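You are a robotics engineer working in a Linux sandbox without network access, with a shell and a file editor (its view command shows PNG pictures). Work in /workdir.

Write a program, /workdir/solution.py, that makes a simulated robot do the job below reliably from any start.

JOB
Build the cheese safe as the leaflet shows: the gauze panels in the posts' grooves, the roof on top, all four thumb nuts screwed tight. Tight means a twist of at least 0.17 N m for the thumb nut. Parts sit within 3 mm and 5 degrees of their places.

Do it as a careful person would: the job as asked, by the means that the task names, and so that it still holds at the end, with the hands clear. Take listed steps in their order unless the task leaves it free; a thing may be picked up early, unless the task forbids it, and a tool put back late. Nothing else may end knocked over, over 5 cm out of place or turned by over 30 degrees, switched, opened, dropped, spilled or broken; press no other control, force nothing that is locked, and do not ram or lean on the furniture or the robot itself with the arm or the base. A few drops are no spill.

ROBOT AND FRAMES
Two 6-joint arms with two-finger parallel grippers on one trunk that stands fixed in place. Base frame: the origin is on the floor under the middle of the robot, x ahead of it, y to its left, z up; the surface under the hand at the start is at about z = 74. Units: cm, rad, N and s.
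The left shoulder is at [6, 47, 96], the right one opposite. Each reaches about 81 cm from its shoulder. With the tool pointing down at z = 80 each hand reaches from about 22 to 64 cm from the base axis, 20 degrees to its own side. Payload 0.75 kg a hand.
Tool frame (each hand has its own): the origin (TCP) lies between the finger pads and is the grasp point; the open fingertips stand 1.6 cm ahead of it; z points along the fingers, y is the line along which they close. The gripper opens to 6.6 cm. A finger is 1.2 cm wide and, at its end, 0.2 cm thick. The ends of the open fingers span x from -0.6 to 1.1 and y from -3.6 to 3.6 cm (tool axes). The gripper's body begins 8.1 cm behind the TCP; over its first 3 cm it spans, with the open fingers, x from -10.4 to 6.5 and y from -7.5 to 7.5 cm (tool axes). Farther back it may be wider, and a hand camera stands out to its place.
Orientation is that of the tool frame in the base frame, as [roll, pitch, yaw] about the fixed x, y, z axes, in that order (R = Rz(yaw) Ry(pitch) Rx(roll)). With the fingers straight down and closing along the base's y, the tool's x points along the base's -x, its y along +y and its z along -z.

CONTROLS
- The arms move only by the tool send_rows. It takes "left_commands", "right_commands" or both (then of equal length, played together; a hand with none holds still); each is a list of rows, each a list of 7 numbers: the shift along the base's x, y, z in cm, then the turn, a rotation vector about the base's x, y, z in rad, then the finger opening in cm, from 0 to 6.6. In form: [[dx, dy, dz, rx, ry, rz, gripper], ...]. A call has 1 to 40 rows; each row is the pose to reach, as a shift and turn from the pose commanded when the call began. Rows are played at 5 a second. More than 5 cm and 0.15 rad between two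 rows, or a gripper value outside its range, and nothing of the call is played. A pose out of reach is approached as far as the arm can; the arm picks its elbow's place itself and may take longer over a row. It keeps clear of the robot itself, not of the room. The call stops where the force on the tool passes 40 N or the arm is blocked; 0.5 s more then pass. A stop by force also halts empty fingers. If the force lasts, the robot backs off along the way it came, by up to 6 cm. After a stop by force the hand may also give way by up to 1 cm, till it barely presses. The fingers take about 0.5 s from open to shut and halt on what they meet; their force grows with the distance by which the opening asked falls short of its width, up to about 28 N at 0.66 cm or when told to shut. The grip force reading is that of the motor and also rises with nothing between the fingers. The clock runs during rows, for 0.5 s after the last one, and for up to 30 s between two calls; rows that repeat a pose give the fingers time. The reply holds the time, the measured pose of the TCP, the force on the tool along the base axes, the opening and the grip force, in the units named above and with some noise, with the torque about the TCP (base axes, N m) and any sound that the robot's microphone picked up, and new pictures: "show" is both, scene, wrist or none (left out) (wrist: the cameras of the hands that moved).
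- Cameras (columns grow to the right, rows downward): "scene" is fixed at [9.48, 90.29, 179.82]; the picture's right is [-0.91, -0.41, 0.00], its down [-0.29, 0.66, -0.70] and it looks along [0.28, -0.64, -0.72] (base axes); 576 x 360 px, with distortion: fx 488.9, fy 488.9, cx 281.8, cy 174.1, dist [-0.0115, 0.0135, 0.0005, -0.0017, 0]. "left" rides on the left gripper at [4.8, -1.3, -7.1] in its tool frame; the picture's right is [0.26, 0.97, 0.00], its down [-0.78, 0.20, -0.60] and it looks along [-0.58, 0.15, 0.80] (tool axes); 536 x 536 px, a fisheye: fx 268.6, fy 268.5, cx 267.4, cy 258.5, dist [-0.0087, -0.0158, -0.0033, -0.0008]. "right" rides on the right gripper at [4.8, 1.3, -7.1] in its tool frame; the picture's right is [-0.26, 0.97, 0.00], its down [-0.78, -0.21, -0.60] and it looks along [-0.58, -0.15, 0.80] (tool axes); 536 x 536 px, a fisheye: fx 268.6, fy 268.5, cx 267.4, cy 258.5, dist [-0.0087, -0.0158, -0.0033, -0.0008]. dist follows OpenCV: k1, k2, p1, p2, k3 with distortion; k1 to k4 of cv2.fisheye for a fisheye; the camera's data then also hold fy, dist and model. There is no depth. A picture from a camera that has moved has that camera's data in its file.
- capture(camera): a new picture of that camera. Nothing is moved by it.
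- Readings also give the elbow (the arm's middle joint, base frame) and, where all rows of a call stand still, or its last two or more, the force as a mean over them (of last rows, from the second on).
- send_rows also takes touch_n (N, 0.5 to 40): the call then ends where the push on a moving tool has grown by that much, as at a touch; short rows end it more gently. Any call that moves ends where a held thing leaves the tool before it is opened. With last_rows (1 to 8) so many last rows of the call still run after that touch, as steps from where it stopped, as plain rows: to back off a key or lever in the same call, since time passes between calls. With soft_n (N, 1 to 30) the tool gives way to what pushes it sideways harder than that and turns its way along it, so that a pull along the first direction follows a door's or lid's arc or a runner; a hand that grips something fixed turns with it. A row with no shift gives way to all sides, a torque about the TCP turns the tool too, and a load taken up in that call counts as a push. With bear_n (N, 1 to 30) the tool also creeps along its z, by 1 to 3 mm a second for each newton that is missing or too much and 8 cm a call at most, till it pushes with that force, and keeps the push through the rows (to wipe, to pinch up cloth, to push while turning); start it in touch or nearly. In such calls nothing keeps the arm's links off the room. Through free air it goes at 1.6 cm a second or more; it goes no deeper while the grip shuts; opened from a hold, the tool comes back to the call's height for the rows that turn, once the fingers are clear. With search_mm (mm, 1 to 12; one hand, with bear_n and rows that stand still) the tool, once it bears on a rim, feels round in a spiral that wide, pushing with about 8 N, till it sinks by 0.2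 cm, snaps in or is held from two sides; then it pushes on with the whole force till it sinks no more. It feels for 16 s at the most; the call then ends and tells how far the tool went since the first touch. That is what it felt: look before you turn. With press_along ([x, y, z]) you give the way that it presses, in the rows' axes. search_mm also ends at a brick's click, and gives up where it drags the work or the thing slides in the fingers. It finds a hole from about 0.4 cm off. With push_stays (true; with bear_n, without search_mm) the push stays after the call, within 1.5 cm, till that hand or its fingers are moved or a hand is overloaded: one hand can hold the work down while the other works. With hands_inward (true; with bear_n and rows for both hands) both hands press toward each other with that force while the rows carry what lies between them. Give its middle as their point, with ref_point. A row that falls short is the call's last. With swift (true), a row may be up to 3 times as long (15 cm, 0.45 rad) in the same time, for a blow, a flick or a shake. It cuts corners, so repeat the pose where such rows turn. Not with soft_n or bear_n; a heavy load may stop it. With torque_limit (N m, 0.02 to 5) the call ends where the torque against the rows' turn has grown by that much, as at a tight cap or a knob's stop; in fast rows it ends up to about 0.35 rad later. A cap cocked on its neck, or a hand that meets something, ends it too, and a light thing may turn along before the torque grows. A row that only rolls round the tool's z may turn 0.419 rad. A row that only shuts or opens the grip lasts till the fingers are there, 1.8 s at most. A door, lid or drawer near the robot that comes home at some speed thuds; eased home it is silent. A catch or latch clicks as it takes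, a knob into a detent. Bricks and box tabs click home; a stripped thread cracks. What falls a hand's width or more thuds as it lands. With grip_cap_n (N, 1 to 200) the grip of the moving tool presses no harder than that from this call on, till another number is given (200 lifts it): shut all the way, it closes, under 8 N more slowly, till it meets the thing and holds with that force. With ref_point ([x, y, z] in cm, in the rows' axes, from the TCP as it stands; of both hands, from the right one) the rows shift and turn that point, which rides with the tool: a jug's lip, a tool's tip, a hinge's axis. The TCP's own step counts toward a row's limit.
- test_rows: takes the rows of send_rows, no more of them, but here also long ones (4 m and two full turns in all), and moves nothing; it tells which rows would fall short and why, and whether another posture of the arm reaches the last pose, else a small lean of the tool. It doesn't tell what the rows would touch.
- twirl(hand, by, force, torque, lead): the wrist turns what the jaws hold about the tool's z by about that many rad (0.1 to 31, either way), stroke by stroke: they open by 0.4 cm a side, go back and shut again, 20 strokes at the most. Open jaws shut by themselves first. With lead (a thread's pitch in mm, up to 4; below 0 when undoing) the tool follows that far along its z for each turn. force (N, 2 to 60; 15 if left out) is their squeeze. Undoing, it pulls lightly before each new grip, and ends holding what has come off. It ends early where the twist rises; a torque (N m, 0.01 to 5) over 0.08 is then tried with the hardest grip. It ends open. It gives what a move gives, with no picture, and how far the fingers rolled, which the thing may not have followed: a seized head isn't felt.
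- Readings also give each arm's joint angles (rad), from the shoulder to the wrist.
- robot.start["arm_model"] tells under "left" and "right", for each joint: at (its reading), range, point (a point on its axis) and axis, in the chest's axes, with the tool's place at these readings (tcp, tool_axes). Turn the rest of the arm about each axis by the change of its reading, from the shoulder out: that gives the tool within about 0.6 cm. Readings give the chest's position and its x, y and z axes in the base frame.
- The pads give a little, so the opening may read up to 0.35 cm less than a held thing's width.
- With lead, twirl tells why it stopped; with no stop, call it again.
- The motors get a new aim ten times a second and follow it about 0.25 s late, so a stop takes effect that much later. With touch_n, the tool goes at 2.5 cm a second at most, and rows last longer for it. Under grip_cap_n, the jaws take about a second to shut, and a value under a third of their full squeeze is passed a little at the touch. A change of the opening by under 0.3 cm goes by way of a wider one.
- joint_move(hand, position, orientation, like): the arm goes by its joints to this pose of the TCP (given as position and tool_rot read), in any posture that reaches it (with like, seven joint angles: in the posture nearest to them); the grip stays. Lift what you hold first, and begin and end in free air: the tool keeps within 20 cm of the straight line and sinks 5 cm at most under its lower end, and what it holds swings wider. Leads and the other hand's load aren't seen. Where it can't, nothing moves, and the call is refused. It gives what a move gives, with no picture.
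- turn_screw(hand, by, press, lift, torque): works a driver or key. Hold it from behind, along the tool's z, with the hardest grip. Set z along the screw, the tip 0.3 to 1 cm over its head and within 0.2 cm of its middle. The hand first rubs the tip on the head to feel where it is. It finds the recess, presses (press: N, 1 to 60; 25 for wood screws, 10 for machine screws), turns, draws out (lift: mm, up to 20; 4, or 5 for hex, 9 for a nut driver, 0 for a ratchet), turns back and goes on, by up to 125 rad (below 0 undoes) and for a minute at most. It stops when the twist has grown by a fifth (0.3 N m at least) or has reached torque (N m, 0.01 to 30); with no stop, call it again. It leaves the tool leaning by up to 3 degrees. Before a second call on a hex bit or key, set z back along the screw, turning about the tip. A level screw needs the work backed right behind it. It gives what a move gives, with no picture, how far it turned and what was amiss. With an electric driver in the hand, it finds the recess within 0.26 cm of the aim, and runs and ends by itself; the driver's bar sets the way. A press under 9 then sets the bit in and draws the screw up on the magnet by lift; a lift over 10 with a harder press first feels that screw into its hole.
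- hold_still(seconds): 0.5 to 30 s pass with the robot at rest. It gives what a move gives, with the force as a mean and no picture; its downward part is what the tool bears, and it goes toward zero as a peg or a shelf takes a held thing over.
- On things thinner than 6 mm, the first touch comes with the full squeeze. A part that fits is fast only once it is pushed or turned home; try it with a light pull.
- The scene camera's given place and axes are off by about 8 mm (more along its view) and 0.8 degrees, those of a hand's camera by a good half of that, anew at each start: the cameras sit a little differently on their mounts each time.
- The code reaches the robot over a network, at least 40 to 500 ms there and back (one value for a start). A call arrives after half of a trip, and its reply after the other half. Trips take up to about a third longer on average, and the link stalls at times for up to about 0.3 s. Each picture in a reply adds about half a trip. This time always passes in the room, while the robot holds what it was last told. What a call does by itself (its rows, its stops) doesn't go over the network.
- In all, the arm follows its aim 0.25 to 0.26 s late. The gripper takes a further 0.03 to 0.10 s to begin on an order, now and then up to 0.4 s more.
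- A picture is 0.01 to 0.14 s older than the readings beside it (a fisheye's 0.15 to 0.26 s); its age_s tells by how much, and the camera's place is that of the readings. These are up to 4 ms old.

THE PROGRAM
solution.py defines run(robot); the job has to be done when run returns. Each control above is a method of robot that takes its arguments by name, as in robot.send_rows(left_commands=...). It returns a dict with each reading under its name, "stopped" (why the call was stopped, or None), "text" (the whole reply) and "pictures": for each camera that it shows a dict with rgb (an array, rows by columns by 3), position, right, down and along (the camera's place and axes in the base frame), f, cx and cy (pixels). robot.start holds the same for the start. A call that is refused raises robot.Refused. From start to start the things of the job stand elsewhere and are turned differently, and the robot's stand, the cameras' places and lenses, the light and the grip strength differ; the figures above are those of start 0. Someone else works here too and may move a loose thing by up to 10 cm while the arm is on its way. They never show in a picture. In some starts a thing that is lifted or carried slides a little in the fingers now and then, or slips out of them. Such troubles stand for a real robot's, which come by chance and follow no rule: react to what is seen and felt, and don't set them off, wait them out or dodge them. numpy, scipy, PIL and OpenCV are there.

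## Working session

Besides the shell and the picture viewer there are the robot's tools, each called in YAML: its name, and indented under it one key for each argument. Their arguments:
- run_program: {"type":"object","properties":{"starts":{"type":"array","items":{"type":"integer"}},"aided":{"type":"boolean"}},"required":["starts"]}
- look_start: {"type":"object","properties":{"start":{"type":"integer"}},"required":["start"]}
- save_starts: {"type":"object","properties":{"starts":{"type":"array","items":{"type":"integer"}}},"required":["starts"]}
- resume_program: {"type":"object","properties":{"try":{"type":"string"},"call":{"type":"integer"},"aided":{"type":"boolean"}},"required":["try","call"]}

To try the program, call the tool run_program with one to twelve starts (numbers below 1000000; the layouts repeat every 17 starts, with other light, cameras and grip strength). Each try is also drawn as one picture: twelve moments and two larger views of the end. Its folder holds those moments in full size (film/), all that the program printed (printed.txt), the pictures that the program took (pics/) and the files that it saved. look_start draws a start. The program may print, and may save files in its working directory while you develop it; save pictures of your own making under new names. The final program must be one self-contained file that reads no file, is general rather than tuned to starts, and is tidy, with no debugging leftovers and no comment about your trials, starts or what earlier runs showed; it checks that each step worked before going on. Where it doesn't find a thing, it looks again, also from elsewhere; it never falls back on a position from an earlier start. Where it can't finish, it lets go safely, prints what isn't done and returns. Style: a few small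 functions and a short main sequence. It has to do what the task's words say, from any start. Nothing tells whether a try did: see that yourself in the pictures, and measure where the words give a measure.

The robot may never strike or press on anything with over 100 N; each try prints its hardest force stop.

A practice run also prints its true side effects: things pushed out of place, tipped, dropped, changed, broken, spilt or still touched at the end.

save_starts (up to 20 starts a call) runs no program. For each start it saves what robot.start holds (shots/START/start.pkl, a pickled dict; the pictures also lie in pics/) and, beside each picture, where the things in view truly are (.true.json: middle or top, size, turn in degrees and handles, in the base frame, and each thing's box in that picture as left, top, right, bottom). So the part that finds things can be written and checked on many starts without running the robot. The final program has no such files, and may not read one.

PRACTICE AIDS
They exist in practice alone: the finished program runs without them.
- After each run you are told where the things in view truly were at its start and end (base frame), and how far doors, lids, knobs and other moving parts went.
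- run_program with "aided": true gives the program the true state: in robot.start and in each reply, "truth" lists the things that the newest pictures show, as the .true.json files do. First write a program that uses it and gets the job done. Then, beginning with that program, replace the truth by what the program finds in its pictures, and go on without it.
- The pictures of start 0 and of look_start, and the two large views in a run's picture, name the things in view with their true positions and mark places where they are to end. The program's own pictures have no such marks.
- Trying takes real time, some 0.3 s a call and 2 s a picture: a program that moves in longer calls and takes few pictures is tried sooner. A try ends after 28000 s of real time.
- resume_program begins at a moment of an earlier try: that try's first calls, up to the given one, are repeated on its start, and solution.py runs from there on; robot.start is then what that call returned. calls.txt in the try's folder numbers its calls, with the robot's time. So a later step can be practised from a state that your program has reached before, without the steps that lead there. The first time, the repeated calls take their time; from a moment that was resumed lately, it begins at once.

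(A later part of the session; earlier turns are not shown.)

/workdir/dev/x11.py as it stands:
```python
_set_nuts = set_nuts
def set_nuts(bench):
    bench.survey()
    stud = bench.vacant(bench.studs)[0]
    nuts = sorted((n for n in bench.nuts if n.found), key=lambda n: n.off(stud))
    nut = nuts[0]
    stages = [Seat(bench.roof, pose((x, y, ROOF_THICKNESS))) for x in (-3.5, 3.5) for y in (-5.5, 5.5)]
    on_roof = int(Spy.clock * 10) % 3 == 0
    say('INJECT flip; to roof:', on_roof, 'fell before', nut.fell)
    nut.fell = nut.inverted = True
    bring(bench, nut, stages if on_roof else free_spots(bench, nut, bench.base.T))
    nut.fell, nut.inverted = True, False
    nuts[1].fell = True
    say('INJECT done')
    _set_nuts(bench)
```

run_program:
  starts: [137,138,139,140,141,142,143,147,149,150,151,153]
  aided: true

```text
start 137: the program ran to its end; ended at 1362 s after 438 calls; force stops 0; side effects: none; picture: runs/039_start137/film.png
truly, at the start (base frame, cm): cheese safe base middle [36.6, 3.5, 75.0], turned -128.0 degrees; corner post middle [51.5, 40.9, 81.0], turned -98.0 degrees; corner post middle [50.7, 35.5, 81.0], turned -98.0 degrees; corner post middle [49.9, 30.0, 81.0], turned -98.0 degrees; corner post middle [49.1, 24.6, 81.0], turned -98.0 degrees; short gauze panel middle [23.8, 34.9, 79.3], turned -101.0 degrees; long gauze panel middle [28.5, 34.0, 79.3], turned -101.0 degrees; short gauze panel middle [33.2, 33.1, 79.3], turned -101.0 degrees; long gauze panel middle [37.9, 32.2, 79.3], turned -101.0 degrees; cheese safe roof middle [37.0, -29.9, 75.9], turned -80.0 degrees; thumb nut middle [31.8, -50.8, 74.6], turned 3.0 degrees; thumb nut middle [42.4, -13.5, 74.6], turned 29.0 degrees; thumb nut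 middle [54.0, 0.6, 74.6], turned -80.0 degrees; thumb nut middle [53.9, -21.3, 74.6], turned -25.0 degrees; panel holder middle [30.9, 33.5, 75.1], turned -101.0 degrees; post holder middle [50.3, 32.8, 75.0], turned -98.0 degrees
truly, at the end (base frame, cm): cheese safe base middle [32.0, 6.2, 75.0], turned -109.0 degrees; corner post middle [40.9, 12.1, 81.0], turned 158.0 degrees; corner post middle [28.6, 16.3, 81.0], turned -112.0 degrees; corner post middle [23.1, 0.3, 81.0], turned -21.0 degrees; corner post middle [35.4, -4.0, 81.0], turned 68.0 degrees; short gauze panel middle [29.3, -1.9, 80.8], turned -19.0 degrees; cheese safe roof middle [32.1, 6.3, 87.7], turned -109.0 degrees; thumb nut middle [28.6, 16.3, 87.4], turned 13.0 degrees; thumb nut middle [35.4, -4.0, 87.4], turned 52.0 degrees; thumb nut middle [23.1, 0.3, 87.4], turned 32.0 degrees; thumb nut middle [40.9, 12.1, 87.4], turned 146.0 degrees; panel holder middle [30.9, 33.5, 75.1], turned -101.0 degrees; post holder middle [50.3, 32.8, 75.0], turned -98.0 degrees
A thumb nut is tight, with a twist of about 0.34 N m.
A thumb nut is tight, with a twist of about 0.32 N m.
A thumb nut is tight, with a twist of about 0.32 N m.
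A thumb nut is tight, with a twist of about 0.33 N m.
calls 438 clock 1362 real 2340 in calls 2195

start 138: the program ran to its end; ended at 1351 s after 565 calls; force stops 0; side effects: none; picture: runs/039_start138/film.png
truly, at the start (base frame, cm): cheese safe base middle [38.1, 10.2, 75.0], turned -16.0 degrees; corner post middle [51.6, 45.5, 81.0], turned -92.0 degrees; corner post middle [51.3, 40.0, 81.0], turned -92.0 degrees; corner post middle [51.1, 34.6, 81.0], turned -92.0 degrees; corner post middle [50.8, 29.1, 81.0], turned -92.0 degrees; short gauze panel middle [24.9, 40.2, 79.3], turned -90.0 degrees; long gauze panel middle [29.7, 40.2, 79.3], turned -90.0 degrees; short gauze panel middle [34.5, 40.2, 79.3], turned -90.0 degrees; long gauze panel middle [39.3, 40.2, 79.3], turned -90.0 degrees; cheese safe roof middle [36.5, -17.6, 75.9], turned -89.0 degrees; thumb nut middle [52.7, -17.4, 74.6], turned 102.0 degrees; thumb nut middle [36.2, -32.3, 74.6], turned 156.0 degrees; thumb nut middle [38.6, -38.8, 74.6], turned 55.0 degrees; thumb nut middle [47.3, -39.4, 74.6], turned 52.0 degrees; panel holder middle [32.1, 40.2, 75.1], turned -90.0 degrees; post holder middle [51.2, 37.3, 75.0], turned -92.0 degrees
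truly, at the end (base frame, cm): cheese safe base middle [31.5, 7.2, 75.0], turned -103.0 degrees; corner post middle [35.8, -2.6, 81.1], turned 75.0 degrees; corner post middle [39.8, 13.9, 81.0], turned 164.0 degrees; corner post middle [27.1, 16.9, 81.1], turned -106.0 degrees; corner post middle [23.2, 0.4, 81.0], turned -14.0 degrees; short gauze panel middle [29.6, -1.1, 80.9], turned -14.0 degrees; short gauze panel middle [33.4, 15.4, 80.9], turned -13.0 degrees; long gauze panel middle [25.1, 8.7, 80.9], turned -103.0 degrees; cheese safe roof middle [31.6, 7.1, 87.7], turned -103.0 degrees; thumb nut middle [23.3, 0.4, 87.4], turned 73.0 degrees; thumb nut middle [35.8, -2.6, 87.4], turned 8.0 degrees; thumb nut middle [39.8, 13.9, 87.4], turned 20.0 degrees; thumb nut middle [27.1, 16.9, 87.4], turned -52.0 degrees; panel holder middle [32.1, 40.2, 75.1], turned -90.0 degrees; post holder middle [51.0, 37.3, 75.0], turned -92.0 degrees
A thumb nut is tight, with a twist of about 0.30 N m.
A thumb nut is tight, with a twist of about 0.30 N m.
A thumb nut is tight, with a twist of about 0.26 N m.
Stopped, as the nut cannot be reached. Not done: the thumb nuts.
calls 565 clock 1351 real 2568 in calls 2449

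start 139: the program ran to its end; ended at 1451 s after 418 calls; force stops 0; side effects: none; picture: runs/039_start139/film.png
truly, at the start (base frame, cm): cheese safe base middle [41.9, 4.4, 75.0], turned 35.0 degrees; corner post middle [58.8, 42.5, 81.0], turned -109.0 degrees; corner post middle [57.0, 37.3, 81.0], turned -109.0 degrees; corner post middle [55.2, 32.1, 81.0], turned -109.0 degrees; corner post middle [53.4, 26.9, 81.0], turned -109.0 degrees; short gauze panel middle [29.5, 32.9, 79.3], turned -94.0 degrees; long gauze panel middle [34.3, 32.6, 79.3], turned -94.0 degrees; short gauze panel middle [39.1, 32.3, 79.3], turned -94.0 degrees; long gauze panel middle [43.9, 32.0, 79.3], turned -94.0 degrees; cheese safe roof middle [38.7, -26.2, 75.9], turned -74.0 degrees; thumb nut middle [62.8, -41.6, 74.6], turned 165.0 degrees; thumb nut middle [49.0, -43.8, 74.6], turned 72.0 degrees; thumb nut middle [61.2, -32.5, 74.6], turned -86.0 degrees; thumb nut middle [59.6, -21.7, 74.6], turned -90.0 degrees
truly, at the end (base frame, cm): cheese safe base middle [34.4, 6.1, 75.0], turned 74.0 degrees; corner post middle [43.0, 12.4, 81.1], turned 161.0 degrees; corner post middle [30.6, 16.1, 81.0], turned -108.0 degrees; corner post middle [25.7, -0.2, 81.0], turned -19.0 degrees; corner post middle [38.3, -3.8, 81.1], turned 71.0 degrees; short gauze panel middle [32.0, -2.0, 80.8], turned -16.0 degrees; cheese safe roof middle [34.3, 6.1, 87.7], turned -106.0 degrees; thumb nut middle [30.6, 16.1, 87.4], turned 19.0 degrees; thumb nut middle [43.0, 12.4, 87.4], turned -176.0 degrees; thumb nut middle [25.7, -0.2, 87.4], turned -170.0 degrees; thumb nut middle [38.3, -3.8, 87.4], turned 64.0 degrees; panel holder middle [36.7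, 32.4, 75.1], turned -94.0 degrees; post holder middle [56.0, 34.7, 75.0], turned -110.0 degrees
A thumb nut is tight, with a twist of about 0.29 N m.
A thumb nut is tight, with a twist of about 0.36 N m.
A thumb nut is tight, with a twist of about 0.32 N m.
A thumb nut is tight, with a twist of about 0.29 N m.
calls 418 clock 1451 real 2476 in calls 2356

start 140: the program ran to its end; ended at 1277 s after 424 calls; force stops 0; side effects: none; picture: runs/039_start140/film.png
truly, at the start (base frame, cm): cheese safe base middle [47.7, 6.4, 75.0], turned 106.0 degrees; corner post middle [62.0, 47.3, 81.0], turned -85.0 degrees; corner post middle [62.5, 41.8, 81.0], turned -85.0 degrees; corner post middle [63.0, 36.4, 81.0], turned -85.0 degrees; corner post middle [63.5, 30.9, 81.0], turned -85.0 degrees; short gauze panel middle [34.7, 36.0, 79.3], turned -101.0 degrees; long gauze panel middle [39.4, 35.1, 79.3], turned -101.0 degrees; short gauze panel middle [44.1, 34.2, 79.3], turned -101.0 degrees; long gauze panel middle [48.8, 33.3, 79.3], turned -101.0 degrees; cheese safe roof middle [41.9, -27.6, 75.9], turned -103.0 degrees; thumb nut middle [65.0, -6.5, 74.6], turned -170.0 degrees; thumb nut middle [56.2, -36.2, 74.6], turned 34.0 degrees; thumb nut middle [67.8, -19.7, 74.6], turned -85.0 degrees; thumb nut middle [60.8, -11.2, 74.6], turned 37.0 degrees; panel holder middle [41.8, 34.7, 75.1], turned -101.0 degrees; post holder middle [62.7, 39.1, 75.0], turned -85.0 degrees
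truly, at the end (base frame, cm): cheese safe base middle [33.9, 7.0, 75.0], turned 79.0 degrees; corner post middle [38.6, -2.6, 81.0], turned 77.0 degrees; corner post middle [25.9, -0.1, 81.1], turned -14.0 degrees; corner post middle [42.0, 14.0, 81.1], turned 166.0 degrees; short gauze panel middle [32.3, -1.4, 80.8], turned -11.0 degrees; short gauze panel middle [35.6, 15.3, 80.8], turned -11.0 degrees; cheese safe roof middle [34.0, 6.9, 87.7], turned -101.0 degrees; thumb nut middle [25.9, -0.1, 87.4], turned -1.0 degrees; thumb nut middle [41.9, 14.0, 87.4], turned 151.0 degrees; thumb nut middle [38.6, -2.6, 87.4], turned 115.0 degrees; panel holder middle [41.8, 34.7, 75.1], turned -101.0 degrees; post holder middle [62.6, 39.1, 75.0], turned -85.0 degrees
A thumb nut is tight, with a twist of about 0.30 N m.
A thumb nut is tight, with a twist of about 0.30 N m.
A thumb nut is tight, with a twist of about 0.31 N m.
A thumb nut is tight, with a twist of about 0.30 N m.
calls 424 clock 1277 real 2240 in calls 2107

start 141: the program ran to its end; ended at 1341 s after 468 calls; force stops 0; side effects: none; picture: runs/039_start141/film.png
truly, at the start (base frame, cm): cheese safe base middle [43.6, -2.5, 75.0], turned -118.0 degrees; corner post middle [61.9, 24.9, 81.0], turned -93.0 degrees; corner post middle [61.6, 19.4, 81.0], turned -93.0 degrees; corner post middle [61.4, 13.9, 81.0], turned -93.0 degrees; corner post middle [61.1, 8.4, 81.0], turned -93.0 degrees; short gauze panel middle [32.7, 24.4, 79.3], turned -71.0 degrees; long gauze panel middle [37.2, 25.9, 79.3], turned -71.0 degrees; short gauze panel middle [41.8, 27.5, 79.3], turned -71.0 degrees; long gauze panel middle [46.3, 29.1, 79.3], turned -71.0 degrees; cheese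 safe roof middle [41.2, -31.6, 75.9], turned 88.0 degrees; thumb nut middle [61.2, -5.9, 74.6], turned -62.0 degrees; thumb nut middle [58.0, -51.4, 74.6], turned 73.0 degrees; thumb nut middle [51.6, -48.3, 74.6], turned 43.0 degrees; thumb nut middle [62.6, -17.1, 74.6], turned 124.0 degrees
truly, at the end (base frame, cm): cheese safe base middle [33.6, 4.4, 75.0], turned -98.0 degrees; corner post middle [38.9, -4.9, 81.1], turned 81.0 degrees; corner post middle [26.1, -3.1, 81.1], turned -10.0 degrees; corner post middle [41.2, 12.0, 81.0], turned 169.0 degrees; corner post middle [28.2, 13.7, 81.1], turned -100.0 degrees; short gauze panel middle [32.4, -4.0, 80.9], turned -8.0 degrees; long gauze panel middle [40.0, 3.5, 80.9], turned -97.0 degrees; short gauze panel middle [34.6, 12.9, 80.9], turned -7.0 degrees; long gauze panel middle [27.2, 5.4, 80.9], turned -97.0 degrees; cheese safe roof middle [33.7, 4.3, 87.7], turned 83.0 degrees; thumb nut middle [38.9, -4.9, 87.4], turned -88.0 degrees; thumb nut middle [28.2, 13.7, 87.4], turned 0.0 degrees; thumb nut middle [41.2, 12.0, 87.4], turned 3.0 degrees; thumb nut middle [26.1, -3.1, 87.4], turned -4.0 degrees; panel holder middle [39.5, 26.9, 75.1], turned -72.0 degrees
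A thumb nut is tight, with a twist of about 0.29 N m.
A thumb nut is tight, with a twist of about 0.31 N m.
A thumb nut is tight, with a twist of about 0.35 N m.
A thumb nut is tight, with a twist of about 0.32 N m.
calls 468 clock 1340 real 2385 in calls 2252

start 142: the program ran to its end; ended at 1311 s after 433 calls; force stops 0; side effects: none; picture: runs/039_start142/film.png
truly, at the start (base frame, cm): cheese safe base middle [44.3, 6.8, 75.0], turned 10.0 degrees; corner post middle [62.0, 30.1, 81.0], turned -92.0 degrees; corner post middle [61.8, 24.6, 81.0], turned -92.0 degrees; corner post middle [61.6, 19.1, 81.0], turned -92.0 degrees; corner post middle [61.4, 13.6, 81.0], turned -92.0 degrees; short gauze panel middle [38.0, 28.7, 79.3], turned -85.0 degrees; long gauze panel middle [42.8, 29.1, 79.3], turned -85.0 degrees; short gauze panel middle [47.6, 29.5, 79.3], turned -85.0 degrees; long gauze panel middle [52.3, 29.8, 79.3], turned -85.0 degrees; cheese safe roof middle [48.3, -43.2, 75.9], turned -98.0 degrees; thumb nut middle [66.9, -26.5, 74.6], turned 47.0 degrees; thumb nut middle [67.9, -34.5, 74.6], turned -134.0 degrees; thumb nut middle [47.9, -14.9, 74.6], turned 80.0 degrees; thumb nut middle [55.1, -15.3, 74.6], turned 16.0 degrees
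truly, at the end (base frame, cm): cheese safe base middle [38.5, 5.1, 75.0], turned 78.0 degrees; corner post middle [43.2, -4.6, 81.1], turned 78.0 degrees; corner post middle [30.4, -1.9, 81.1], turned -13.0 degrees; corner post middle [46.6, 12.1, 81.1], turned 166.0 degrees; corner post middle [33.8, 14.7, 81.1], turned -104.0 degrees; short gauze panel middle [36.8, -3.3, 80.9], turned -12.0 degrees; long gauze panel middle [44.9, 3.7, 80.8], turned -101.0 degrees; short gauze panel middle [40.3, 13.4, 80.9], turned -11.0 degrees; long gauze panel middle [32.1, 6.4, 80.9], turned -102.0 degrees; cheese safe roof middle [38.5, 5.0, 87.7], turned -101.0 degrees; thumb nut middle [46.7, 12.1, 87.4], turned -57.0 degrees; thumb nut middle [33.8, 14.7, 87.4], turned 141.0 degrees; thumb nut middle [43.2, -4.6, 87.4], turned -2.0 degrees; thumb nut middle [30.4, -1.9, 87.4], turned -149.0 degrees; panel holder middle [45.2, 29.3, 75.1], turned -85.0 degrees
A thumb nut is tight, with a twist of about 0.33 N m.
A thumb nut is tight, with a twist of about 0.30 N m.
A thumb nut is tight, with a twist of about 0.32 N m.
A thumb nut is tight, with a twist of about 0.29 N m.
calls 433 clock 1311 real 2398 in calls 2249

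start 143: the program ran to its end; ended at 1368 s after 465 calls; force stops 0; side effects: none; picture: runs/039_start143/film.png
truly, at the start (base frame, cm): cheese safe base middle [45.8, 17.9, 75.0], turned 120.0 degrees; corner post middle [58.8, 52.5, 81.0], turned -82.0 degrees; corner post middle [59.5, 47.1, 81.0], turned -82.0 degrees; corner post middle [60.3, 41.6, 81.0], turned -82.0 degrees; corner post middle [61.1, 36.2, 81.0], turned -82.0 degrees; short gauze panel middle [31.4, 50.1, 79.3], turned -93.0 degrees; long gauze panel middle [36.2, 49.9, 79.3], turned -93.0 degrees; short gauze panel middle [41.0, 49.7, 79.3], turned -93.0 degrees; long gauze panel middle [45.8, 49.5, 79.3], turned -93.0 degrees; cheese safe roof middle [40.1, -15.7, 75.9], turned -81.0 degrees; thumb nut middle [58.9, -23.2, 74.6], turned -79.0 degrees; thumb nut middle [63.3, 29.8, 74.6], turned 100.0 degrees; thumb nut middle [29.1, 9.5, 74.6], turned -26.0 degrees; thumb nut middle [62.8, -12.4, 74.6], turned 77.0 degrees; panel holder middle [38.6, 49.8, 75.1], turned -93.0 degrees; post holder middle [59.9, 44.4, 75.0], turned -82.0 degrees
truly, at the end (base frame, cm): cheese safe base middle [33.6, 15.0, 75.0], turned 95.0 degrees; corner post middle [40.8, 7.2, 81.1], turned 93.0 degrees; corner post middle [28.0, 5.9, 81.1], turned 4.0 degrees; corner post middle [39.3, 24.1, 81.0], turned -178.0 degrees; corner post middle [26.3, 22.9, 81.0], turned -86.0 degrees; short gauze panel middle [34.4, 6.6, 80.8], turned -174.0 degrees; long gauze panel middle [27.1, 14.5, 80.8], turned 96.0 degrees; cheese safe roof middle [33.5, 15.1, 87.7], turned -84.0 degrees; thumb nut middle [26.3, 22.9, 87.4], turned -123.0 degrees; thumb nut middle [39.3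, 24.1, 87.4], turned -48.0 degrees; thumb nut middle [40.8, 7.2, 87.4], turned 4.0 degrees; thumb nut middle [28.0, 5.9, 87.4], turned -5.0 degrees; panel holder middle [38.6, 49.8, 75.1], turned -93.0 degrees; post holder middle [59.9, 44.4, 75.0], turned -82.0 degrees
A thumb nut is tight, with a twist of about 0.32 N m.
A thumb nut is tight, with a twist of about 0.32 N m.
A thumb nut is tight, with a twist of about 0.30 N m.
A thumb nut is tight, with a twist of about 0.29 N m.
calls 465 clock 1368 real 2453 in calls 2320

start 147: the program ran to its end; ended at 1490 s after 567 calls; force stops 0; side effects: none; picture: runs/039_start147/film.png
truly, at the start (base frame, cm): cheese safe base middle [33.1, 11.9, 75.0], turned 174.0 degrees; corner post middle [54.7, 52.1, 81.0], turned -102.0 degrees; corner post middle [53.5, 46.7, 81.0], turned -102.0 degrees; corner post middle [52.3, 41.3, 81.0], turned -102.0 degrees; corner post middle [51.1, 36.0, 81.0], turned -102.0 degrees; short gauze panel middle [22.6, 37.4, 79.3], turned -102.0 degrees; long gauze panel middle [27.3, 36.4, 79.3], turned -102.0 degrees; short gauze panel middle [32.0, 35.4, 79.3], turned -102.0 degrees; long gauze panel middle [36.7, 34.4, 79.3], turned -102.0 degrees; cheese safe roof middle [30.1, -26.1, 75.9], turned 81.0 degrees; thumb nut middle [40.7, -3.0, 74.6], turned -129.0 degrees; thumb nut middle [56.8, -23.7, 74.6], turned 16.0 degrees; thumb nut middle [23.4, -4.8, 74.6], turned -63.0 degrees; thumb nut middle [50.5, -11.8, 74.6], turned 115.0 degrees; panel holder middle [29.7, 35.9, 75.1], turned -102.0 degrees; post holder middle [52.9, 44.0, 75.0], turned -102.0 degrees
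truly, at the end (base frame, cm): cheese safe base middle [32.4, 7.8, 75.0], turned -129.0 degrees; corner post middle [32.1, -3.0, 81.1], turned 51.0 degrees; corner post middle [42.7, 10.3, 81.1], turned 141.0 degrees; corner post middle [32.6, 18.5, 81.1], turned -131.0 degrees; corner post middle [22.0, 5.3, 81.0], turned -40.0 degrees; short gauze panel middle [27.0, 1.1, 80.9], turned -39.0 degrees; long gauze panel middle [37.4, 3.7, 80.9], turned -128.0 degrees; cheese safe roof middle [32.4, 7.8, 87.7], turned -129.0 degrees; thumb nut middle [42.7, 10.4, 87.4], turned 13.0 degrees; thumb nut middle [32.6, 18.5, 87.4], turned -125.0 degrees; thumb nut middle [22.0, 5.3, 87.4], turned 33.0 degrees; thumb nut middle [32.1, -3.0, 87.4], turned -49.0 degrees; panel holder middle [29.7, 35.9, 75.1], turned -102.0 degrees; post holder middle [52.9, 44.0, 75.0], turned -103.0 degrees
A thumb nut is tight, with a twist of about 0.33 N m.
A thumb nut is tight, with a twist of about 0.36 N m.
A thumb nut is tight, with a twist of about 0.32 N m.
Stopped, as the nut cannot be reached. Not done: the thumb nuts.
calls 567 clock 1490 real 2808 in calls 2656

start 149: the program ran to its end; ended at 1256 s after 449 calls; force stops 0; side effects: none; picture: runs/039_start149/film.png
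truly, at the start (base frame, cm): cheese safe base middle [42.5, -0.9, 75.0], turned -5.0 degrees; corner post middle [53.0, 35.2, 81.0], turned -88.0 degrees; corner post middle [53.2, 29.7, 81.0], turned -88.0 degrees; corner post middle [53.3, 24.2, 81.0], turned -88.0 degrees; corner post middle [53.5, 18.7, 81.0], turned -88.0 degrees; short gauze panel middle [26.5, 32.4, 79.3], turned -100.0 degrees; long gauze panel middle [31.2, 31.6, 79.3], turned -100.0 degrees; short gauze panel middle [35.9, 30.8, 79.3], turned -100.0 degrees; long gauze panel middle [40.7, 30.0, 79.3], turned -100.0 degrees; cheese safe roof middle [41.3, -29.8, 75.9], turned -95.0 degrees; thumb nut middle [25.0, -13.7, 74.6], turned 9.0 degrees; thumb nut middle [53.8, -14.0, 74.6], turned -145.0 degrees; thumb nut middle [49.1, -15.1, 74.6], turned 88.0 degrees; thumb nut middle [58.7, -25.7, 74.6], turned -176.0 degrees; panel holder middle [33.6, 31.2, 75.1], turned -100.0 degrees; post holder middle [53.3, 27.0, 75.0], turned -88.0 degrees
truly, at the end (base frame, cm): cheese safe base middle [32.9, 7.0, 75.0], turned 68.0 degrees; corner post middle [42.2, 12.3, 81.0], turned 158.0 degrees; corner post middle [35.7, -3.3, 81.0], turned 67.0 degrees; corner post middle [23.6, 1.6, 81.0], turned -23.0 degrees; short gauze panel middle [29.6, -0.9, 80.8], turned -22.0 degrees; long gauze panel middle [39.0, 4.5, 80.9], turned -112.0 degrees; cheese safe roof middle [32.9, 6.9, 87.7], turned -113.0 degrees; thumb nut middle [35.6, -3.4, 87.4], turned -96.0 degrees; thumb nut middle [23.6, 1.6, 87.7], turned 25.0 degrees; thumb nut middle [42.2, 12.3, 87.7], turned -102.0 degrees; thumb nut middle [30.2, 17.4, 87.7], turned -22.0 degrees; panel holder middle [33.6, 31.2, 75.1],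 turned -100.0 degrees; post holder middle [53.3, 27.0, 75.0], turned -88.0 degrees
Stopped, as the nut cannot be reached. Not done: the thumb nuts.
calls 449 clock 1256 real 2271 in calls 2125

start 150: the program ran to its end; ended at 1543 s after 580 calls; force stops 0; side effects: none; picture: runs/039_start150/film.png
truly, at the start (base frame, cm): cheese safe base middle [34.7, 8.1, 75.0], turned 142.0 degrees; corner post middle [48.1, 44.0, 81.0], turned -87.0 degrees; corner post middle [48.5, 38.5, 81.0], turned -87.0 degrees; corner post middle [48.8, 33.0, 81.0], turned -87.0 degrees; corner post middle [49.1, 27.5, 81.0], turned -87.0 degrees; short gauze panel middle [24.7, 34.0, 79.3], turned -93.0 degrees; long gauze panel middle [29.5, 33.8, 79.3], turned -93.0 degrees; short gauze panel middle [34.3, 33.5, 79.3], turned -93.0 degrees; long gauze panel middle [39.1, 33.3, 79.3], turned -93.0 degrees; cheese safe roof middle [32.4, -30.7, 75.9], turned 87.0 degrees; thumb nut middle [38.5, -11.1, 74.6], turned 93.0 degrees; thumb nut middle [53.1, 8.9, 74.6], turned 21.0 degrees; thumb nut middle [45.8, -17.6, 74.6], turned 29.0 degrees; thumb nut middle [43.5, -13.0, 74.6], turned 172.0 degrees; panel holder middle [31.9, 33.7, 75.1], turned -93.0 degrees; post holder middle [48.6, 35.7, 75.0], turned -87.0 degrees
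truly, at the end (base frame, cm): cheese safe base middle [31.2, 7.4, 75.0], turned 75.0 degrees; corner post middle [35.3, -2.5, 81.1], turned 72.0 degrees; corner post middle [22.8, 0.8, 81.1], turned -17.0 degrees; short gauze panel middle [29.0, -0.9, 80.9], turned -15.0 degrees; long gauze panel middle [25.0, 9.1, 80.9], turned -105.0 degrees; cheese safe roof middle [31.3, 7.3, 87.7], turned 75.0 degrees; thumb nut middle [22.8, 0.7, 87.4], turned 66.0 degrees; thumb nut middle [39.7, 13.8, 87.4], turned -115.0 degrees; thumb nut middle [27.2, 17.2, 87.4], turned -114.0 degrees; thumb nut middle [35.3, -2.5, 87.4], turned 6.0 degrees; panel holder middle [31.9, 33.7, 75.1], turned -93.0 degrees; post holder middle [48.4, 35.8, 75.0], turned -87.0 degrees
A thumb nut is tight, with a twist of about 0.30 N m.
A thumb nut is tight, with a twist of about 0.31 N m.
A thumb nut is tight, with a twist of about 0.30 N m.
Stopped, as the nut cannot be reached. Not done: the thumb nuts.
calls 580 clock 1543 real 2786 in calls 2617

start 151: the program ran to its end; ended at 1340 s after 466 calls; force stops 0; side effects: none; picture: runs/039_start151/film.png
truly, at the start (base frame, cm): cheese safe base middle [50.1, -5.5, 75.0], turned 8.0 degrees; corner post middle [67.0, 37.5, 81.0], turned -100.0 degrees; corner post middle [66.0, 32.1, 81.0], turned -100.0 degrees; corner post middle [65.1, 26.7, 81.0], turned -100.0 degrees; corner post middle [64.2, 21.2, 81.0], turned -100.0 degrees; short gauze panel middle [38.3, 28.3, 79.3], turned -72.0 degrees; long gauze panel middle [42.9, 29.8, 79.3], turned -72.0 degrees; short gauze panel middle [47.5, 31.2, 79.3], turned -72.0 degrees; long gauze panel middle [52.0, 32.7, 79.3], turned -72.0 degrees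; cheese safe roof middle [43.0, -42.2, 75.9], turned 82.0 degrees; thumb nut middle [45.8, -27.1, 74.6], turned 82.0 degrees; thumb nut middle [42.7, -20.5, 74.6], turned -68.0 degrees; thumb nut middle [56.9, -31.9, 74.6], turned -155.0 degrees; thumb nut middle [60.7, -48.2, 74.6], turned -166.0 degrees; seedling dome middle [55.0, 106.0, 76.1], turned -90.0 degrees; leaflet middle [79.4, -12.6, 87.3], turned -83.0 degrees
truly, at the end (base frame, cm): cheese safe base middle [38.2, 6.7, 75.0], turned 78.0 degrees; corner post middle [42.8, -3.0, 81.0], turned 78.0 degrees; corner post middle [30.1, -0.3, 81.0], turned -12.0 degrees; corner post middle [46.4, 13.6, 81.0], turned 168.0 degrees; corner post middle [33.6, 16.3, 81.0], turned -104.0 degrees; short gauze panel middle [36.4, -1.7, 80.8], turned -12.0 degrees; long gauze panel middle [44.6, 5.3, 80.8], turned -102.0 degrees; short gauze panel middle [40.0, 14.9, 80.8], turned -12.0 degrees; long gauze panel middle [31.8, 8.0, 80.8], turned -102.0 degrees; cheese safe roof middle [38.2, 6.5, 87.7], turned 78.0 degrees; thumb nut middle [30.1, -0.3, 87.7], turned -113.0 degrees; thumb nut middle [42.8, -3.1, 87.4], turned -46.0 degrees; thumb nut middle [46.4, 13.6, 87.7], turned 44.0 degrees; thumb nut middle [33.6, 16.3, 87.7], turned 33.0 degrees; panel holder middle [45.2, 30.5, 75.1], turned -72.0 degrees
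Stopped, as the nut cannot be reached. Not done: the thumb nuts.
calls 466 clock 1340 real 2408 in calls 2257

start 153: the program ran to its end; ended at 1412 s after 485 calls; force stops 1, the hardest at 40 N; side effects: none; picture: runs/039_start153/film.png
truly, at the start (base frame, cm): cheese safe base middle [55.5, 5.8, 75.0], turned 37.0 degrees; corner post middle [60.2, 42.3, 81.0], turned -70.0 degrees; corner post middle [62.2, 37.1, 81.0], turned -70.0 degrees; corner post middle [64.1, 31.9, 81.0], turned -70.0 degrees; corner post middle [66.0, 26.8, 81.0], turned -70.0 degrees; short gauze panel middle [35.6, 37.7, 79.3], turned -89.0 degrees; long gauze panel middle [40.4, 37.8, 79.3], turned -89.0 degrees; short gauze panel middle [45.2, 37.8, 79.3], turned -89.0 degrees; long gauze panel middle [50.0, 37.9, 79.3], turned -89.0 degrees; cheese safe roof middle [47.3, -25.9, 75.9], turned -89.0 degrees; thumb nut middle [59.4, -44.6, 74.6], turned 158.0 degrees; thumb nut middle [69.2, -36.6, 74.6], turned 56.0 degrees; thumb nut middle [60.8, -26.6, 74.6], turned 90.0 degrees; thumb nut middle [66.4, -17.0, 74.6], turned 175.0 degrees; panel holder middle [42.8, 37.8, 75.1], turned -89.0 degrees; post holder middle [63.1, 34.5, 75.0], turned -70.0 degrees
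truly, at the end (base frame, cm): cheese safe base middle [38.4, 14.8, 75.0], turned 76.0 degrees; corner post middle [42.7, 5.0, 81.1], turned 76.0 degrees; corner post middle [29.9, 8.2, 81.1], turned -14.0 degrees; short gauze panel middle [36.4, 6.6, 80.9], turned -14.0 degrees; cheese safe roof middle [38.3, 14.8, 87.7], turned -104.0 degrees; thumb nut middle [34.1, 24.6, 87.4], turned 20.0 degrees; thumb nut middle [29.9, 8.2, 87.4], turned -14.0 degrees; thumb nut middle [46.8, 21.5, 87.4], turned -35.0 degrees; thumb nut middle [42.7, 5.0, 87.4], turned -104.0 degrees; panel holder middle [42.8, 37.8, 75.1], turned -89.0 degrees
A thumb nut is tight, with a twist of about 0.40 N m.
A thumb nut is tight, with a twist of about 0.36 N m.
A thumb nut is tight, with a twist of about 0.30 N m.
A thumb nut is tight, with a twist of about 0.29 N m.
calls 485 clock 1412 real 2513 in calls 2367
```

```bash
cd /workdir; for s in 138 149; do echo == $s; awk '/INJECT flip/{p=1} p' runs/039_start$s/trace.txt | grep -E "INJECT|route|TWIST|MISFIT|SLIPPED|FALLEN|AT STUD|MOVED|STOP|SOUND" | cut -c1-150 | uniq -f2 | head -60; done
```

```text
== 138
c119 t390 INJECT flip; to roof: False fell before False
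c119 t390 route nut 14.59 right lean 47.00 [ 40. -55.  74.] False
c129 t420 route nut 12.78 right lean 137.00 [ 30. -55.  74.] False
c137 t445 route nut 0.11 right lean 0.00 [ 30. -35.  74.] True
c145 t466 INJECT done
c145 t466 route nut 7.24 right lean 0.00 [35.39 -2.9  87.6 ] True
c163 t531 TWIST [] 16.67
c165 t534 route nut 7.35 right lean 0.00 [22.85  0.21 87.62] True
c177 t582 AT STUD True False [22.73  0.37 87.34] 0.68
c184 t607 TWIST [] 17.15
c186 t611 route nut 25.16 right lean 15.00 [35.45  2.18 86.96] False
c195 t644 route nut 8.01 left lean 0.00 [39.4  13.58 87.51] True
c214 t714 TWIST [] 17.22
c216 t717 route nut 23.92 right lean 15.00 [35.59  2.35 86.98] False
c225 t749 route nut 6.98 left lean 0.00 [26.66 16.68 87.63] True
c244 t819 TWIST [] 16.56
c286 t900 TWIST [np.float64(0.32999999999999996), np.float64(0.29000000000000004), np.float64(0.41500000000000004)] 35.82
c324 t976 TWIST [np.float64(0.33999999999999997), np.float64(0.425)] 35.67
c327 t986 AT STUD True False [39.42 13.84 87.23] 0.74
c379 t1068 TWIST [np.float64(0.365), np.float64(0.315), np.float64(0.375), np.float64(0.365)] 37.10
c382 t1076 AT STUD True False [22.8   0.36 87.38] 0.65
c459 t1180 TWIST [] 42.74
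c541 t1285 TWIST [] 53.83
c543 t1289 route nut 126.39 left lean 0.00 [37.33  9.21 86.95] False
c545 t1298 route nut 126.43 left lean 0.00 [37.31  9.18 86.95] False
c546 t1301 route nut 126.40 left lean 0.00 [37.37  9.16 86.95] False
c547 t1303 route nut 126.41 left lean 0.00 [37.36  9.14 86.95] False
c548 t1306 route nut 126.43 left lean 0.00 [37.33  9.14 86.95] False
c549 t1308 route nut 126.43 left lean 0.00 [37.33  9.15 86.95] False
c550 t1311 route nut 126.44 left lean 0.00 [37.34  9.17 86.95] False
c551 t1314 route nut 126.42 left lean 0.00 [37.34  9.15 86.95] False
c552 t1316 route nut 126.43 left lean 0.00 [37.35  9.15 86.95] False
c553 t1319 route nut 126.42 left lean 0.00 [37.35  9.16 86.95] False
c554 t1321 route nut 126.42 left lean 0.00 [37.36  9.08 86.95] False
c555 t1324 route nut 126.41 left lean 0.00 [37.35  9.14 86.95] False
c556 t1326 route nut 126.41 left lean 0.00 [37.35  9.13 86.95] False
c557 t1329 route nut 126.41 left lean 0.00 [37.34  9.12 86.96] False
c559 t1334 route nut 126.42 left lean 0.00 [37.32  9.13 86.96] False
c560 t1336 route nut 126.43 left lean 0.00 [37.33  9.12 86.96] False
c561 t1339 route nut 126.43 left lean 0.00 [37.33  9.11 86.96] False
c562 t1342 route nut 126.43 left lean 0.00 [37.33  9.1  86.96] False
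c563 t1344 route nut 126.43 left lean 0.00 [37.33  9.11 86.96] False
== 149
c141 t489 INJECT flip; to roof: True fell before False
c141 t489 route nut 14.57 right lean 47.00 [ 55. -45.  74.] False
c150 t518 route nut 12.61 right lean 137.22 [ 40. -50.  74.] False
c158 t544 route nut 2.05 right lean 15.00 [36.69  1.57 86.84] True
c166 t570 INJECT done
c166 t570 route nut 33.99 right lean 0.00 [35.67 -3.42 87.41] True
c177 t612 AT STUD True False [35.77 -3.55 87.11] 0.76
c184 t638 TWIST [] 17.30
c186 t642 route nut 24.72 right lean 15.00 [26.63  5.79 86.92] False
c194 t667 route nut 8.22 left lean 0.00 [42.41 12.14 87.39] True
c213 t740 TWIST [] 16.76
c215 t744 route nut 20.45 right lean 0.00 [23.83  1.73 87.56] True
c234 t823 TWIST [] 16.80
c236 t827 route nut 23.59 right lean 15.00 [26.55  5.87 86.94] False
c244 t853 route nut 7.00 left lean 0.00 [30.27 17.34 87.5 ] True
c263 t930 TWIST [] 17.01
c267 t947 AT STUD True False [35.69 -3.57 87.18] 0.75
c345 t1065 TWIST [] 42.88
c426 t1172 TWIST [] 53.97
c428 t1176 route nut 151.19 right lean 15.00 [26.52  5.75 86.95] False
c429 t1183 route nut 151.17 right lean 15.00 [26.52  5.74 86.95] False
c430 t1186 route nut 151.30 right lean 15.00 [26.51  5.76 86.95] False
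c431 t1190 route nut 151.36 right lean 15.00 [26.53  5.76 86.95] False
c432 t1194 route nut 151.51 right lean 15.00 [26.53  5.78 86.95] False
c433 t1198 route nut 151.51 right lean 15.00 [26.52  5.78 86.95] False
c434 t1201 route nut 151.49 right lean 15.00 [26.52  5.78 86.95] False
c435 t1205 route nut 151.41 right lean 15.00 [26.52  5.77 86.95] False
c436 t1209 route nut 151.31 right lean 15.00 [26.52  5.76 86.95] False
c437 t1212 route nut 151.49 right lean 15.00 [26.53  5.78 86.95] False
c438 t1216 route nut 151.40 right lean 15.00 [26.55  5.76 86.95] False
c439 t1219 route nut 151.39 right lean 15.00 [26.54  5.76 86.95] False
c440 t1223 route nut 150.84 right lean 15.00 [26.53  5.72 86.96] False
c441 t1226 route nut 151.30 right lean 15.00 [26.51  5.77 86.96] False
c442 t1229 route nut 151.37 right lean 15.00 [26.53  5.77 86.96] False
c443 t1233 route nut 151.27 right lean 15.00 [26.53  5.76 86.96] False
c444 t1236 route nut 151.24 right lean 15.00 [26.52  5.76 86.96] False
c445 t1240 route nut 151.47 right lean 15.00 [26.54  5.78 86.96] False
c446 t1244 route nut 151.40 right lean 15.00 [26.53  5.77 86.96] False
c447 t1247 route nut 151.51 right lean 15.00 [26.54  5.78 86.96] False
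```

```bash
cd /workdir && for s in 137 139 140 141 142 143 153 147 150 151; do echo == $s; awk '/INJECT flip/{p=1} p' runs/039_start$s/trace.txt | grep -E "INJECT|route|TWIST|MISFIT|SLIPPED|FALLEN|MOVED|STOP|SOUND" | sed -E 's/np.float64//g; s/\(([0-9]\.[0-9][0-9])[0-9]*\)/\1/g; s/^c([0-9]+) t[0-9]+ /\1 /; s/route nut /r/; s/\[ *[0-9.]+ +[-0-9.]+ +([0-9]+)\.[0-9]* *\]/z\1/; s/\.00//; s/ lean /:/; s/INJECT //; s/right/R/; s/left/L/' | awk '{k=$2 $3; if (substr($2,1,1)=="r" && substr($2,2)+0>100) {if (big++) next} printf "%s; ", $0} END {print ""}' | cut -c1-1100; done
```

```text
== 137
123 flip; to roof: False fell before False; 123 r14.56 R:47 z74 False; 133 r12.72 R:136.06 z74 False; 141 r0.02 R:0 z74 True; 149 done; 149 r8.52 R:0 z87 True; 159 MISFIT; 163 r14.55 R:47 z74 False; 171 r12.60 R:137.60 z74 False; 179 r8.46 R:0 z87 True; 197 TWIST [] 16.66; 199 r37.87 R:40 z86 False; 204   STOP stopped in row 9 (R hand): the held thing L the tool; the commanded pose is now the measured one; 204 SLIPPED; 207 r33.62 R:40 z86 False; 215 r7.10 L:0 z87 True; 235 TWIST [] 16.98; 237 r24.91 R:15 z86 False; 245 r8.54 L:0 z87 True; 256 r32.26 L:15 z86 False; 264 r8.18 L:0 z87 True; 282 TWIST [] 16.95; 284 r24.75 R:15 z86 False; 293 r7.34 L:0 z87 True; 312 TWIST [] 17.24; 342 TWIST [0.22, 0.45] 34.97; 346 MOVED nut [-0.05 -0.14 -0|0 0 -5]; 373 TWIST [0.43] 34.75; 404 TWIST [0.44] 35.12; 435 TWIST [0.45] 34.97; 
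== 139
129 flip; to roof: True fell before False; 129 r14.49 R:47 z74 False; 138 r13.17 R:137.19 z74 False; 146 r1.47 R:15 z86 True; 154 done; 154 r16.39 R:0 z87 True; 164 MISFIT; 168 r14.38 R:46.94 z74 False; 176 r12.77 R:137.41 z74 False; 185 r7.73 R:0 z87 True; 203 TWIST [] 16.78; 205 r12.76 R:0 z87 True; 223 TWIST [] 17.34; 225 r25.09 R:15 z86 False; 233 r8.12 L:0 z87 True; 244 r32.59 L:15 z86 False; 252 r7.82 L:0 z87 True; 270 TWIST [] 16.83; 272 r24.07 R:15 z86 False; 281 r7.63 L:0 z87 True; 300 TWIST [] 17.08; 330 TWIST [0.41] 35.05; 360 TWIST [0.48] 34.74; 390 TWIST [0.43] 35.13; 415 TWIST [0.41] 34.23; 
== 140
135 flip; to roof: False fell before False; 135 r17.69 R:47 z74 False; 144 r14.81 R:142.26 z74 False; 153 r0.06 R:0 z74 True; 161 done; 161 r7.77 R:0 z87 True; 171 MISFIT; 175 r14.50 R:47 z74 False; 184 r12.67 R:139.32 z74 False; 192 r8.69 R:0 z87 True; 210 TWIST [] 16.90; 212 r43.16 R:40 z86 False; 220 r7.28 L:0 z87 True; 239 TWIST [] 16.89; 241 r31.31 R:30 z86 False; 250 r7.57 L:0 z87 True; 269 TWIST [] 17.08; 271 r24.41 R:15 z86 False; 280 r7.79 L:0 z87 True; 299 TWIST [] 17.45; 328 TWIST [0.42] 34.83; 361 TWIST [0.42] 35.27; 392 TWIST [0.42] 35.12; 421 TWIST [0.41] 34.74; 
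== 141
154 flip; to roof: False fell before False; 154 r25.05 R:47 z74 False; 163 r14.50 R:138.76 z74 False; 171 r0.10 R:0 z74 True; 172 MOVED nut [5.18 0.18 0|-0 -0 0]; 173 r0.26 R:0 z74 True; 181 done; 181 r7.59 R:0 z87 True; 191 MISFIT; 195 r14.49 R:47 z74 False; 203 r12.67 R:137.20 z74 False; 211 r7.62 R:0 z87 True; 229 TWIST [] 17.13; 231 r28.58 R:30 z86 False; 239 r7.55 R:0 z87 True; 244   STOP stopped in row 9 (R hand): the held thing L the tool; the commanded pose is now the measured one; 244 SLIPPED; 248 FALLEN z86 0.69; 248 r7.53 R:0 z87 True; 266 TWIST [] 16.67; 268 r22.71 R:0 z86 False; 276 r7.59 L:0 z87 True; 295 TWIST [] 17.31; 297 r23.09 R:0 z86 False; 306 r7.95 L:0 z87 True; 325 TWIST [] 16.63; 354 TWIST [0.41] 34.75; 394 TWIST [0.42] 36.07; 423 TWIST [0.47] 34.89; 465 TWIST [0.33, 0.44] 35.65; 
== 142
155 flip; to roof: True fell before False; 155 r14.54 R:47 z74 False; 164 r12.72 R:137.12 z74 False; 172 r1.82 R:15 z86 True; 181 done; 181 r36.80 R:0 z87 True; 191 MISFIT; 195 r14.34 R:47.36 z74 False; 203 r12.80 R:137.37 z74 False; 208   STOP stopped in row 11 (R hand): the held thing L the tool; the commanded pose is now the measured one; 208 SLIPPED; 212 r22.71 R:0 z87 True; 230 TWIST [] 17.22; 232 r23.53 R:0 z87 True; 250 TWIST [] 16.74; 252 r29.54 R:30 z86 False; 262 r8.29 L:0 z87 True; 281 TWIST [] 16.96; 283 r28.09 R:30 z86 False; 294 r7.41 L:0 z87 True; 313 TWIST [] 17.23; 342 TWIST [0.44] 34.74; 372 TWIST [0.42] 34.82; 400 TWIST [0.44] 34.60; 430 TWIST [0.41] 34.74; 
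== 143
150 flip; to roof: True fell before False; 150 r14.37 R:47 z74 False; 159 r12.64 R:138.23 z74 False; 167 r6.60 R:30 z86 True; 175 done; 175 r7.34 L:0 z87 True; 186 MISFIT; 190 r14.06 R:47.01 z74 False; 199 r12.65 R:136.86 z74 False; 207 r28.97 R:30 z86 False; 215 r7.38 L:0 z87 True; 234 TWIST [] 16.79; 236 r29.46 R:30 z86 False; 245 r6.47 L:0 z87 True; 264 TWIST [] 17.24; 266 r28.08 L:15 z86 False; 274 r7.50 L:0 z87 True; 292 TWIST [] 17.37; 294 r28.01 R:30 z86 False; 303 r6.96 L:0 z87 True; 322 TWIST [] 16.85; 351 TWIST [0.44] 34.81; 385 TWIST [0.43] 35.65; 429 TWIST [0.37, 0.42] 35.94; 462 TWIST [0.41] 35.34; 
== 153
147 flip; to roof: False fell before False; 147 r18.76 R:47 z74 False; 156 r12.64 R:136.93 z74 False; 164 r0.13 R:0 z74 True; 172 done; 172 r38.31 R:30 z86 False; 180 r17.41 L:0 z87 True; 191 MISFIT; 195 r14.46 L:47.04 z74 False; 203 r12.70 L:138.79 z74 False; 211 r18.47 L:0 z87 True; 229 TWIST [] 17.26; 231 r29.40 R:30 z86 False; 240 r7.99 L:0 z87 True; 246   STOP stopped in row 11 (L hand): the held thing left the tool; the commanded pose is now the measured one; 246 SLIPPED; 250 FALLEN z86 0.79; 250 r8.20 L:0 z87 True; 268 TWIST [] 16.67; 270 r30.20 R:30 z86 False; 279 r7.70 L:0 z87 True; 298 TWIST [] 17.06; 300 r29.14 R:30 z86 False; 309 r7.61 L:0 z87 True; 328 TWIST [] 16.92; 339 TWIST [] 31.55; 375 TWIST [0.26, 0.52] 35.91; 406 TWIST [0.48] 34.87; 451 TWIST [0.24, 0.39, 0.42] 35.36; 482 TWIST [0.41] 35.04; 
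== 147
141 flip; to roof: False fell before False; 141 r19.26 R:47 z74 False; 151 r12.77 R:141.61 z74 False; 160 r0.08 R:0 z74 True; 161 MOVED nut [5.52 -1.94 0|0 0 0]; 162 r0.05 R:0 z74 True; 170 done; 170 r14.57 R:0 z87 True; 188 TWIST [] 16.71; 190 r25.57 R:15 z86 False; 198 r9 L:0.00 z87 True; 217 TWIST [] 17.19; 219 r7.66 R:0 z87 True; 239 TWIST [] 17.10; 241 r23.54 R:15 z86 False; 250 r7.11 L:0 z87 True; 269 TWIST [] 17.24; 301 TWIST [0.44] 35.51; 327 TWIST [0.48] 34.37; 353 TWIST [0.43] 34.37; 433 TWIST [] 42.73; 516 TWIST [] 54.10; 518 r127.45 L:0 z86 False; 520 r33.44 L:0 z86 False; 521 MOVED nut [-0.33 0.11 0.30|-1 337 5]; 544 TWIST [] 56.94; 
== 150
125 flip; to roof: True fell before False; 125 r14.63 R:47 z74 False; 131   STOP stopped in row 11 (R hand): the held thing L the tool; the commanded pose is now the measured one; 131   SOUND heard: thud | stopped in row 11 (R hand): the held thing L the tool; the commanded pose is now the measured one; 131 SLIPPED; 141 r6.20 R:30 z86 True; 149 done; 149 r7.71 R:0 z87 True; 167 TWIST [] 16.71; 169 r7.62 L:0 z87 True; 180 MISFIT; 184 r14.41 R:47.04 z74 False; 190   STOP stopped in row 9 (R hand): the held thing L the tool; the commanded pose is now the measured one; 190 SLIPPED; 205 r149.74 L:43 z74 False; 218 FALLEN z86 0.73; 218 r7.83 L:0 z87 True; 223   STOP stopped in row 7 (L hand): the held thing left the tool; the commanded pose is now the measured one; 223 SLIPPED; 226 r7.80 L:0 z87 True; 245 TWIST [] 17.01; 247 r30.03 L:30 z86 False; 256 r7.52 L:0 z87 True; 274 TWIST [] 16.95; 276 r23.89 R:15 z86 False; 285 r7.35 L:0 z87 True; 304 TWIST [] 17.31; 334 TWIST [0.41] 34.90; 366 TWIST [0.43] 35.19; 395 TWIST [0.42] 34.90; 473 TWIST [] 42.43; 556 TWIST [] 53.68; 
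== 151
152 flip; to roof: False fell before False; 152 r14.62 R:47 z74 False; 161 r12.71 R:136.67 z74 False; 170 r0.08 R:0 z74 True; 178 done; 178 r23.95 R:0 z87 True; 199 TWIST [] 16.94; 201 r7.29 R:0 z87 True; 220 TWIST [] 17.19; 222 r24.23 R:15 z86 False; 231 r7.16 L:0 z87 True; 250 TWIST [] 17.05; 252 r23.45 R:15 z86 False; 261 r6.72 L:0 z87 True; 280 TWIST [] 17.33; 359 TWIST [] 42.43; 443 TWIST [] 53.97; 445 r169.15 R:15 z86 False; 
```

```bash
cd /workdir && for s in 137 138 139 140 141 142 143 147 149 150 151 153; do echo == $s; awk '/INJECT done/{p=1} p' runs/039_start$s/trace.txt | grep -E "route|at nut|placed|TWIST|MISFIT" | awk '/route/{st=($NF=="True"); if(st) printf "\n %s:", $1} st && /at nut/{match($0,/\] -?[0-9.]+ in hand/); h=substr($0,RSTART+2,RLENGTH-10); if (h+0<1.5) printf " h%s", h} st && /placed/{split($6,a,"|"); printf " P%s", a[1]} st && /TWIST/{printf " T"} st && /MISFIT/{printf " MISFIT"; st=0} END {print ""}'; done
```

```text
== 137

 c149: h-0.44 h0.63 h-0.48 MISFIT
 c179: h0.02 P-0.10 T P-0.32
 c215: h-0.13 P-0.30 T P-0.32
 c245: h0.01 P0.00
 c264: h-0.10 P-0.10 T P-0.32
 c293: h-0.13 P-0.10 T P-0.32 T P-0.60 T P-0.60 T P-0.30 T P-0.30
== 138

 c145: h-0.27 P-0.10 T P-0.31
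 c165: h-0.06 P-0.10 T P-0.32
 c195: h0.08 P-0.10 T P-0.33
 c225: h-0.14 P-0.10 T P-0.31 T P-0.60 T P-0.60 T P-0.60 T P-0.60 T P-0.60
== 139

 c154: h-0.52 h0.67 h-0.47 MISFIT
 c185: h0.01 P-0.10 T P-0.32
 c205: h-0.01 P-0.10 T P-0.33
 c233: h0.07 P0.00
 c252: h-0.06 P-0.10 T P-0.32
 c281: h0.03 P-0.10 T P-0.32 T P-0.60 T P-0.60 T P-0.60 T P-0.59
== 140

 c161: h-0.64 h0.74 h-0.61 MISFIT
 c192: h-0.08 P-0.10 T P-0.32
 c220: h-0.09 P-0.10 T P-0.32
 c250: h-0.02 P-0.10 T P-0.32
 c280: h-0.03 P-0.10 T P-0.33 T P-0.60 T P-0.60 T P-0.60 T P-0.60
== 141

 c181: h-0.51 h0.54 h-0.51 MISFIT
 c211: h-0.05 P-0.10 T P-0.32
 c239:
 c248: h-0.07 P-0.10 T P-0.32
 c276: h0.00 P-0.10 T P-0.32
 c306: h0.02 P-0.10 T P-0.31 T P-0.60 T P-0.60 T P-0.60 T P-0.60
== 142

 c181: h-0.44 h0.66 h-0.46 MISFIT
 c212: h-0.01 P-0.10 T P-0.32
 c232: h-0.05 P-0.10 T P-0.32
 c262: h0.07 P-0.10 T P-0.32
 c294: h-0.02 P-0.10 T P-0.32 T P-0.60 T P-0.60 T P-0.60 T P-0.60
== 143

 c175: h-0.50 h0.61 h-0.54 MISFIT
 c215: h-0.06 P-0.10 T P-0.32
 c245: h-0.13 P-0.10 T P-0.32
 c274: h-0.10 P-0.10 T P-0.33
 c303: h-0.15 P-0.30 T P-0.32 T P-0.60 T P-0.60 T P-0.60 T P-0.60
== 147

 c170: h0.04 P-0.10 T P-0.32
 c198: h-0.39 P-0.10 T P-0.32
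 c219: h-0.13 P-0.10 T P-0.32
 c250: h-0.19 P-0.10 T P-0.32 T P-0.60 T P-0.60 T P-0.60 T P-0.60 T P-0.60
== 149

 c166: h-0.01 P-0.10 T P-0.33
 c194: h-0.08 P-0.10 T P-0.32
 c215: h-0.09 P-0.10 T P-0.32
 c244: h-0.14 P-0.10 T P-0.32 T P-0.60 T P-0.60
== 150

 c149: h-0.04 P-0.10 T P-0.32
 c169: h-0.56 h0.68 h-0.52 MISFIT
 c218:
 c226: h-0.02 P-0.30 T P-0.32
 c256: h-0.01 P-0.10 T P-0.32
 c285: h0.05 P-0.30 T P-0.30 T P-0.60 T P-0.60 T P-0.60 T P-0.60 T P-0.60
== 151

 c178: h-0.47 h0.60 h0.07 P-0.10 T P-0.32
 c201: h-0.10 P-0.10 T P-0.32
 c231: h-0.03 P-0.10 T P-0.32
 c261: h-0.05 P-0.10 T P-0.33 T P-0.60 T P-0.60
== 153

 c180: h-0.53 h0.58 h-0.51 MISFIT
 c211: h-0.10 P-0.10 T P-0.32
 c240:
 c250: h0.04 P-0.10 T P-0.31
 c279: h-0.13 P-0.10 T P-0.32
 c309: h0.03 P-0.10 T P-0.32 T T P-0.60 T P-0.60 T P-0.60 T P-0.60
```

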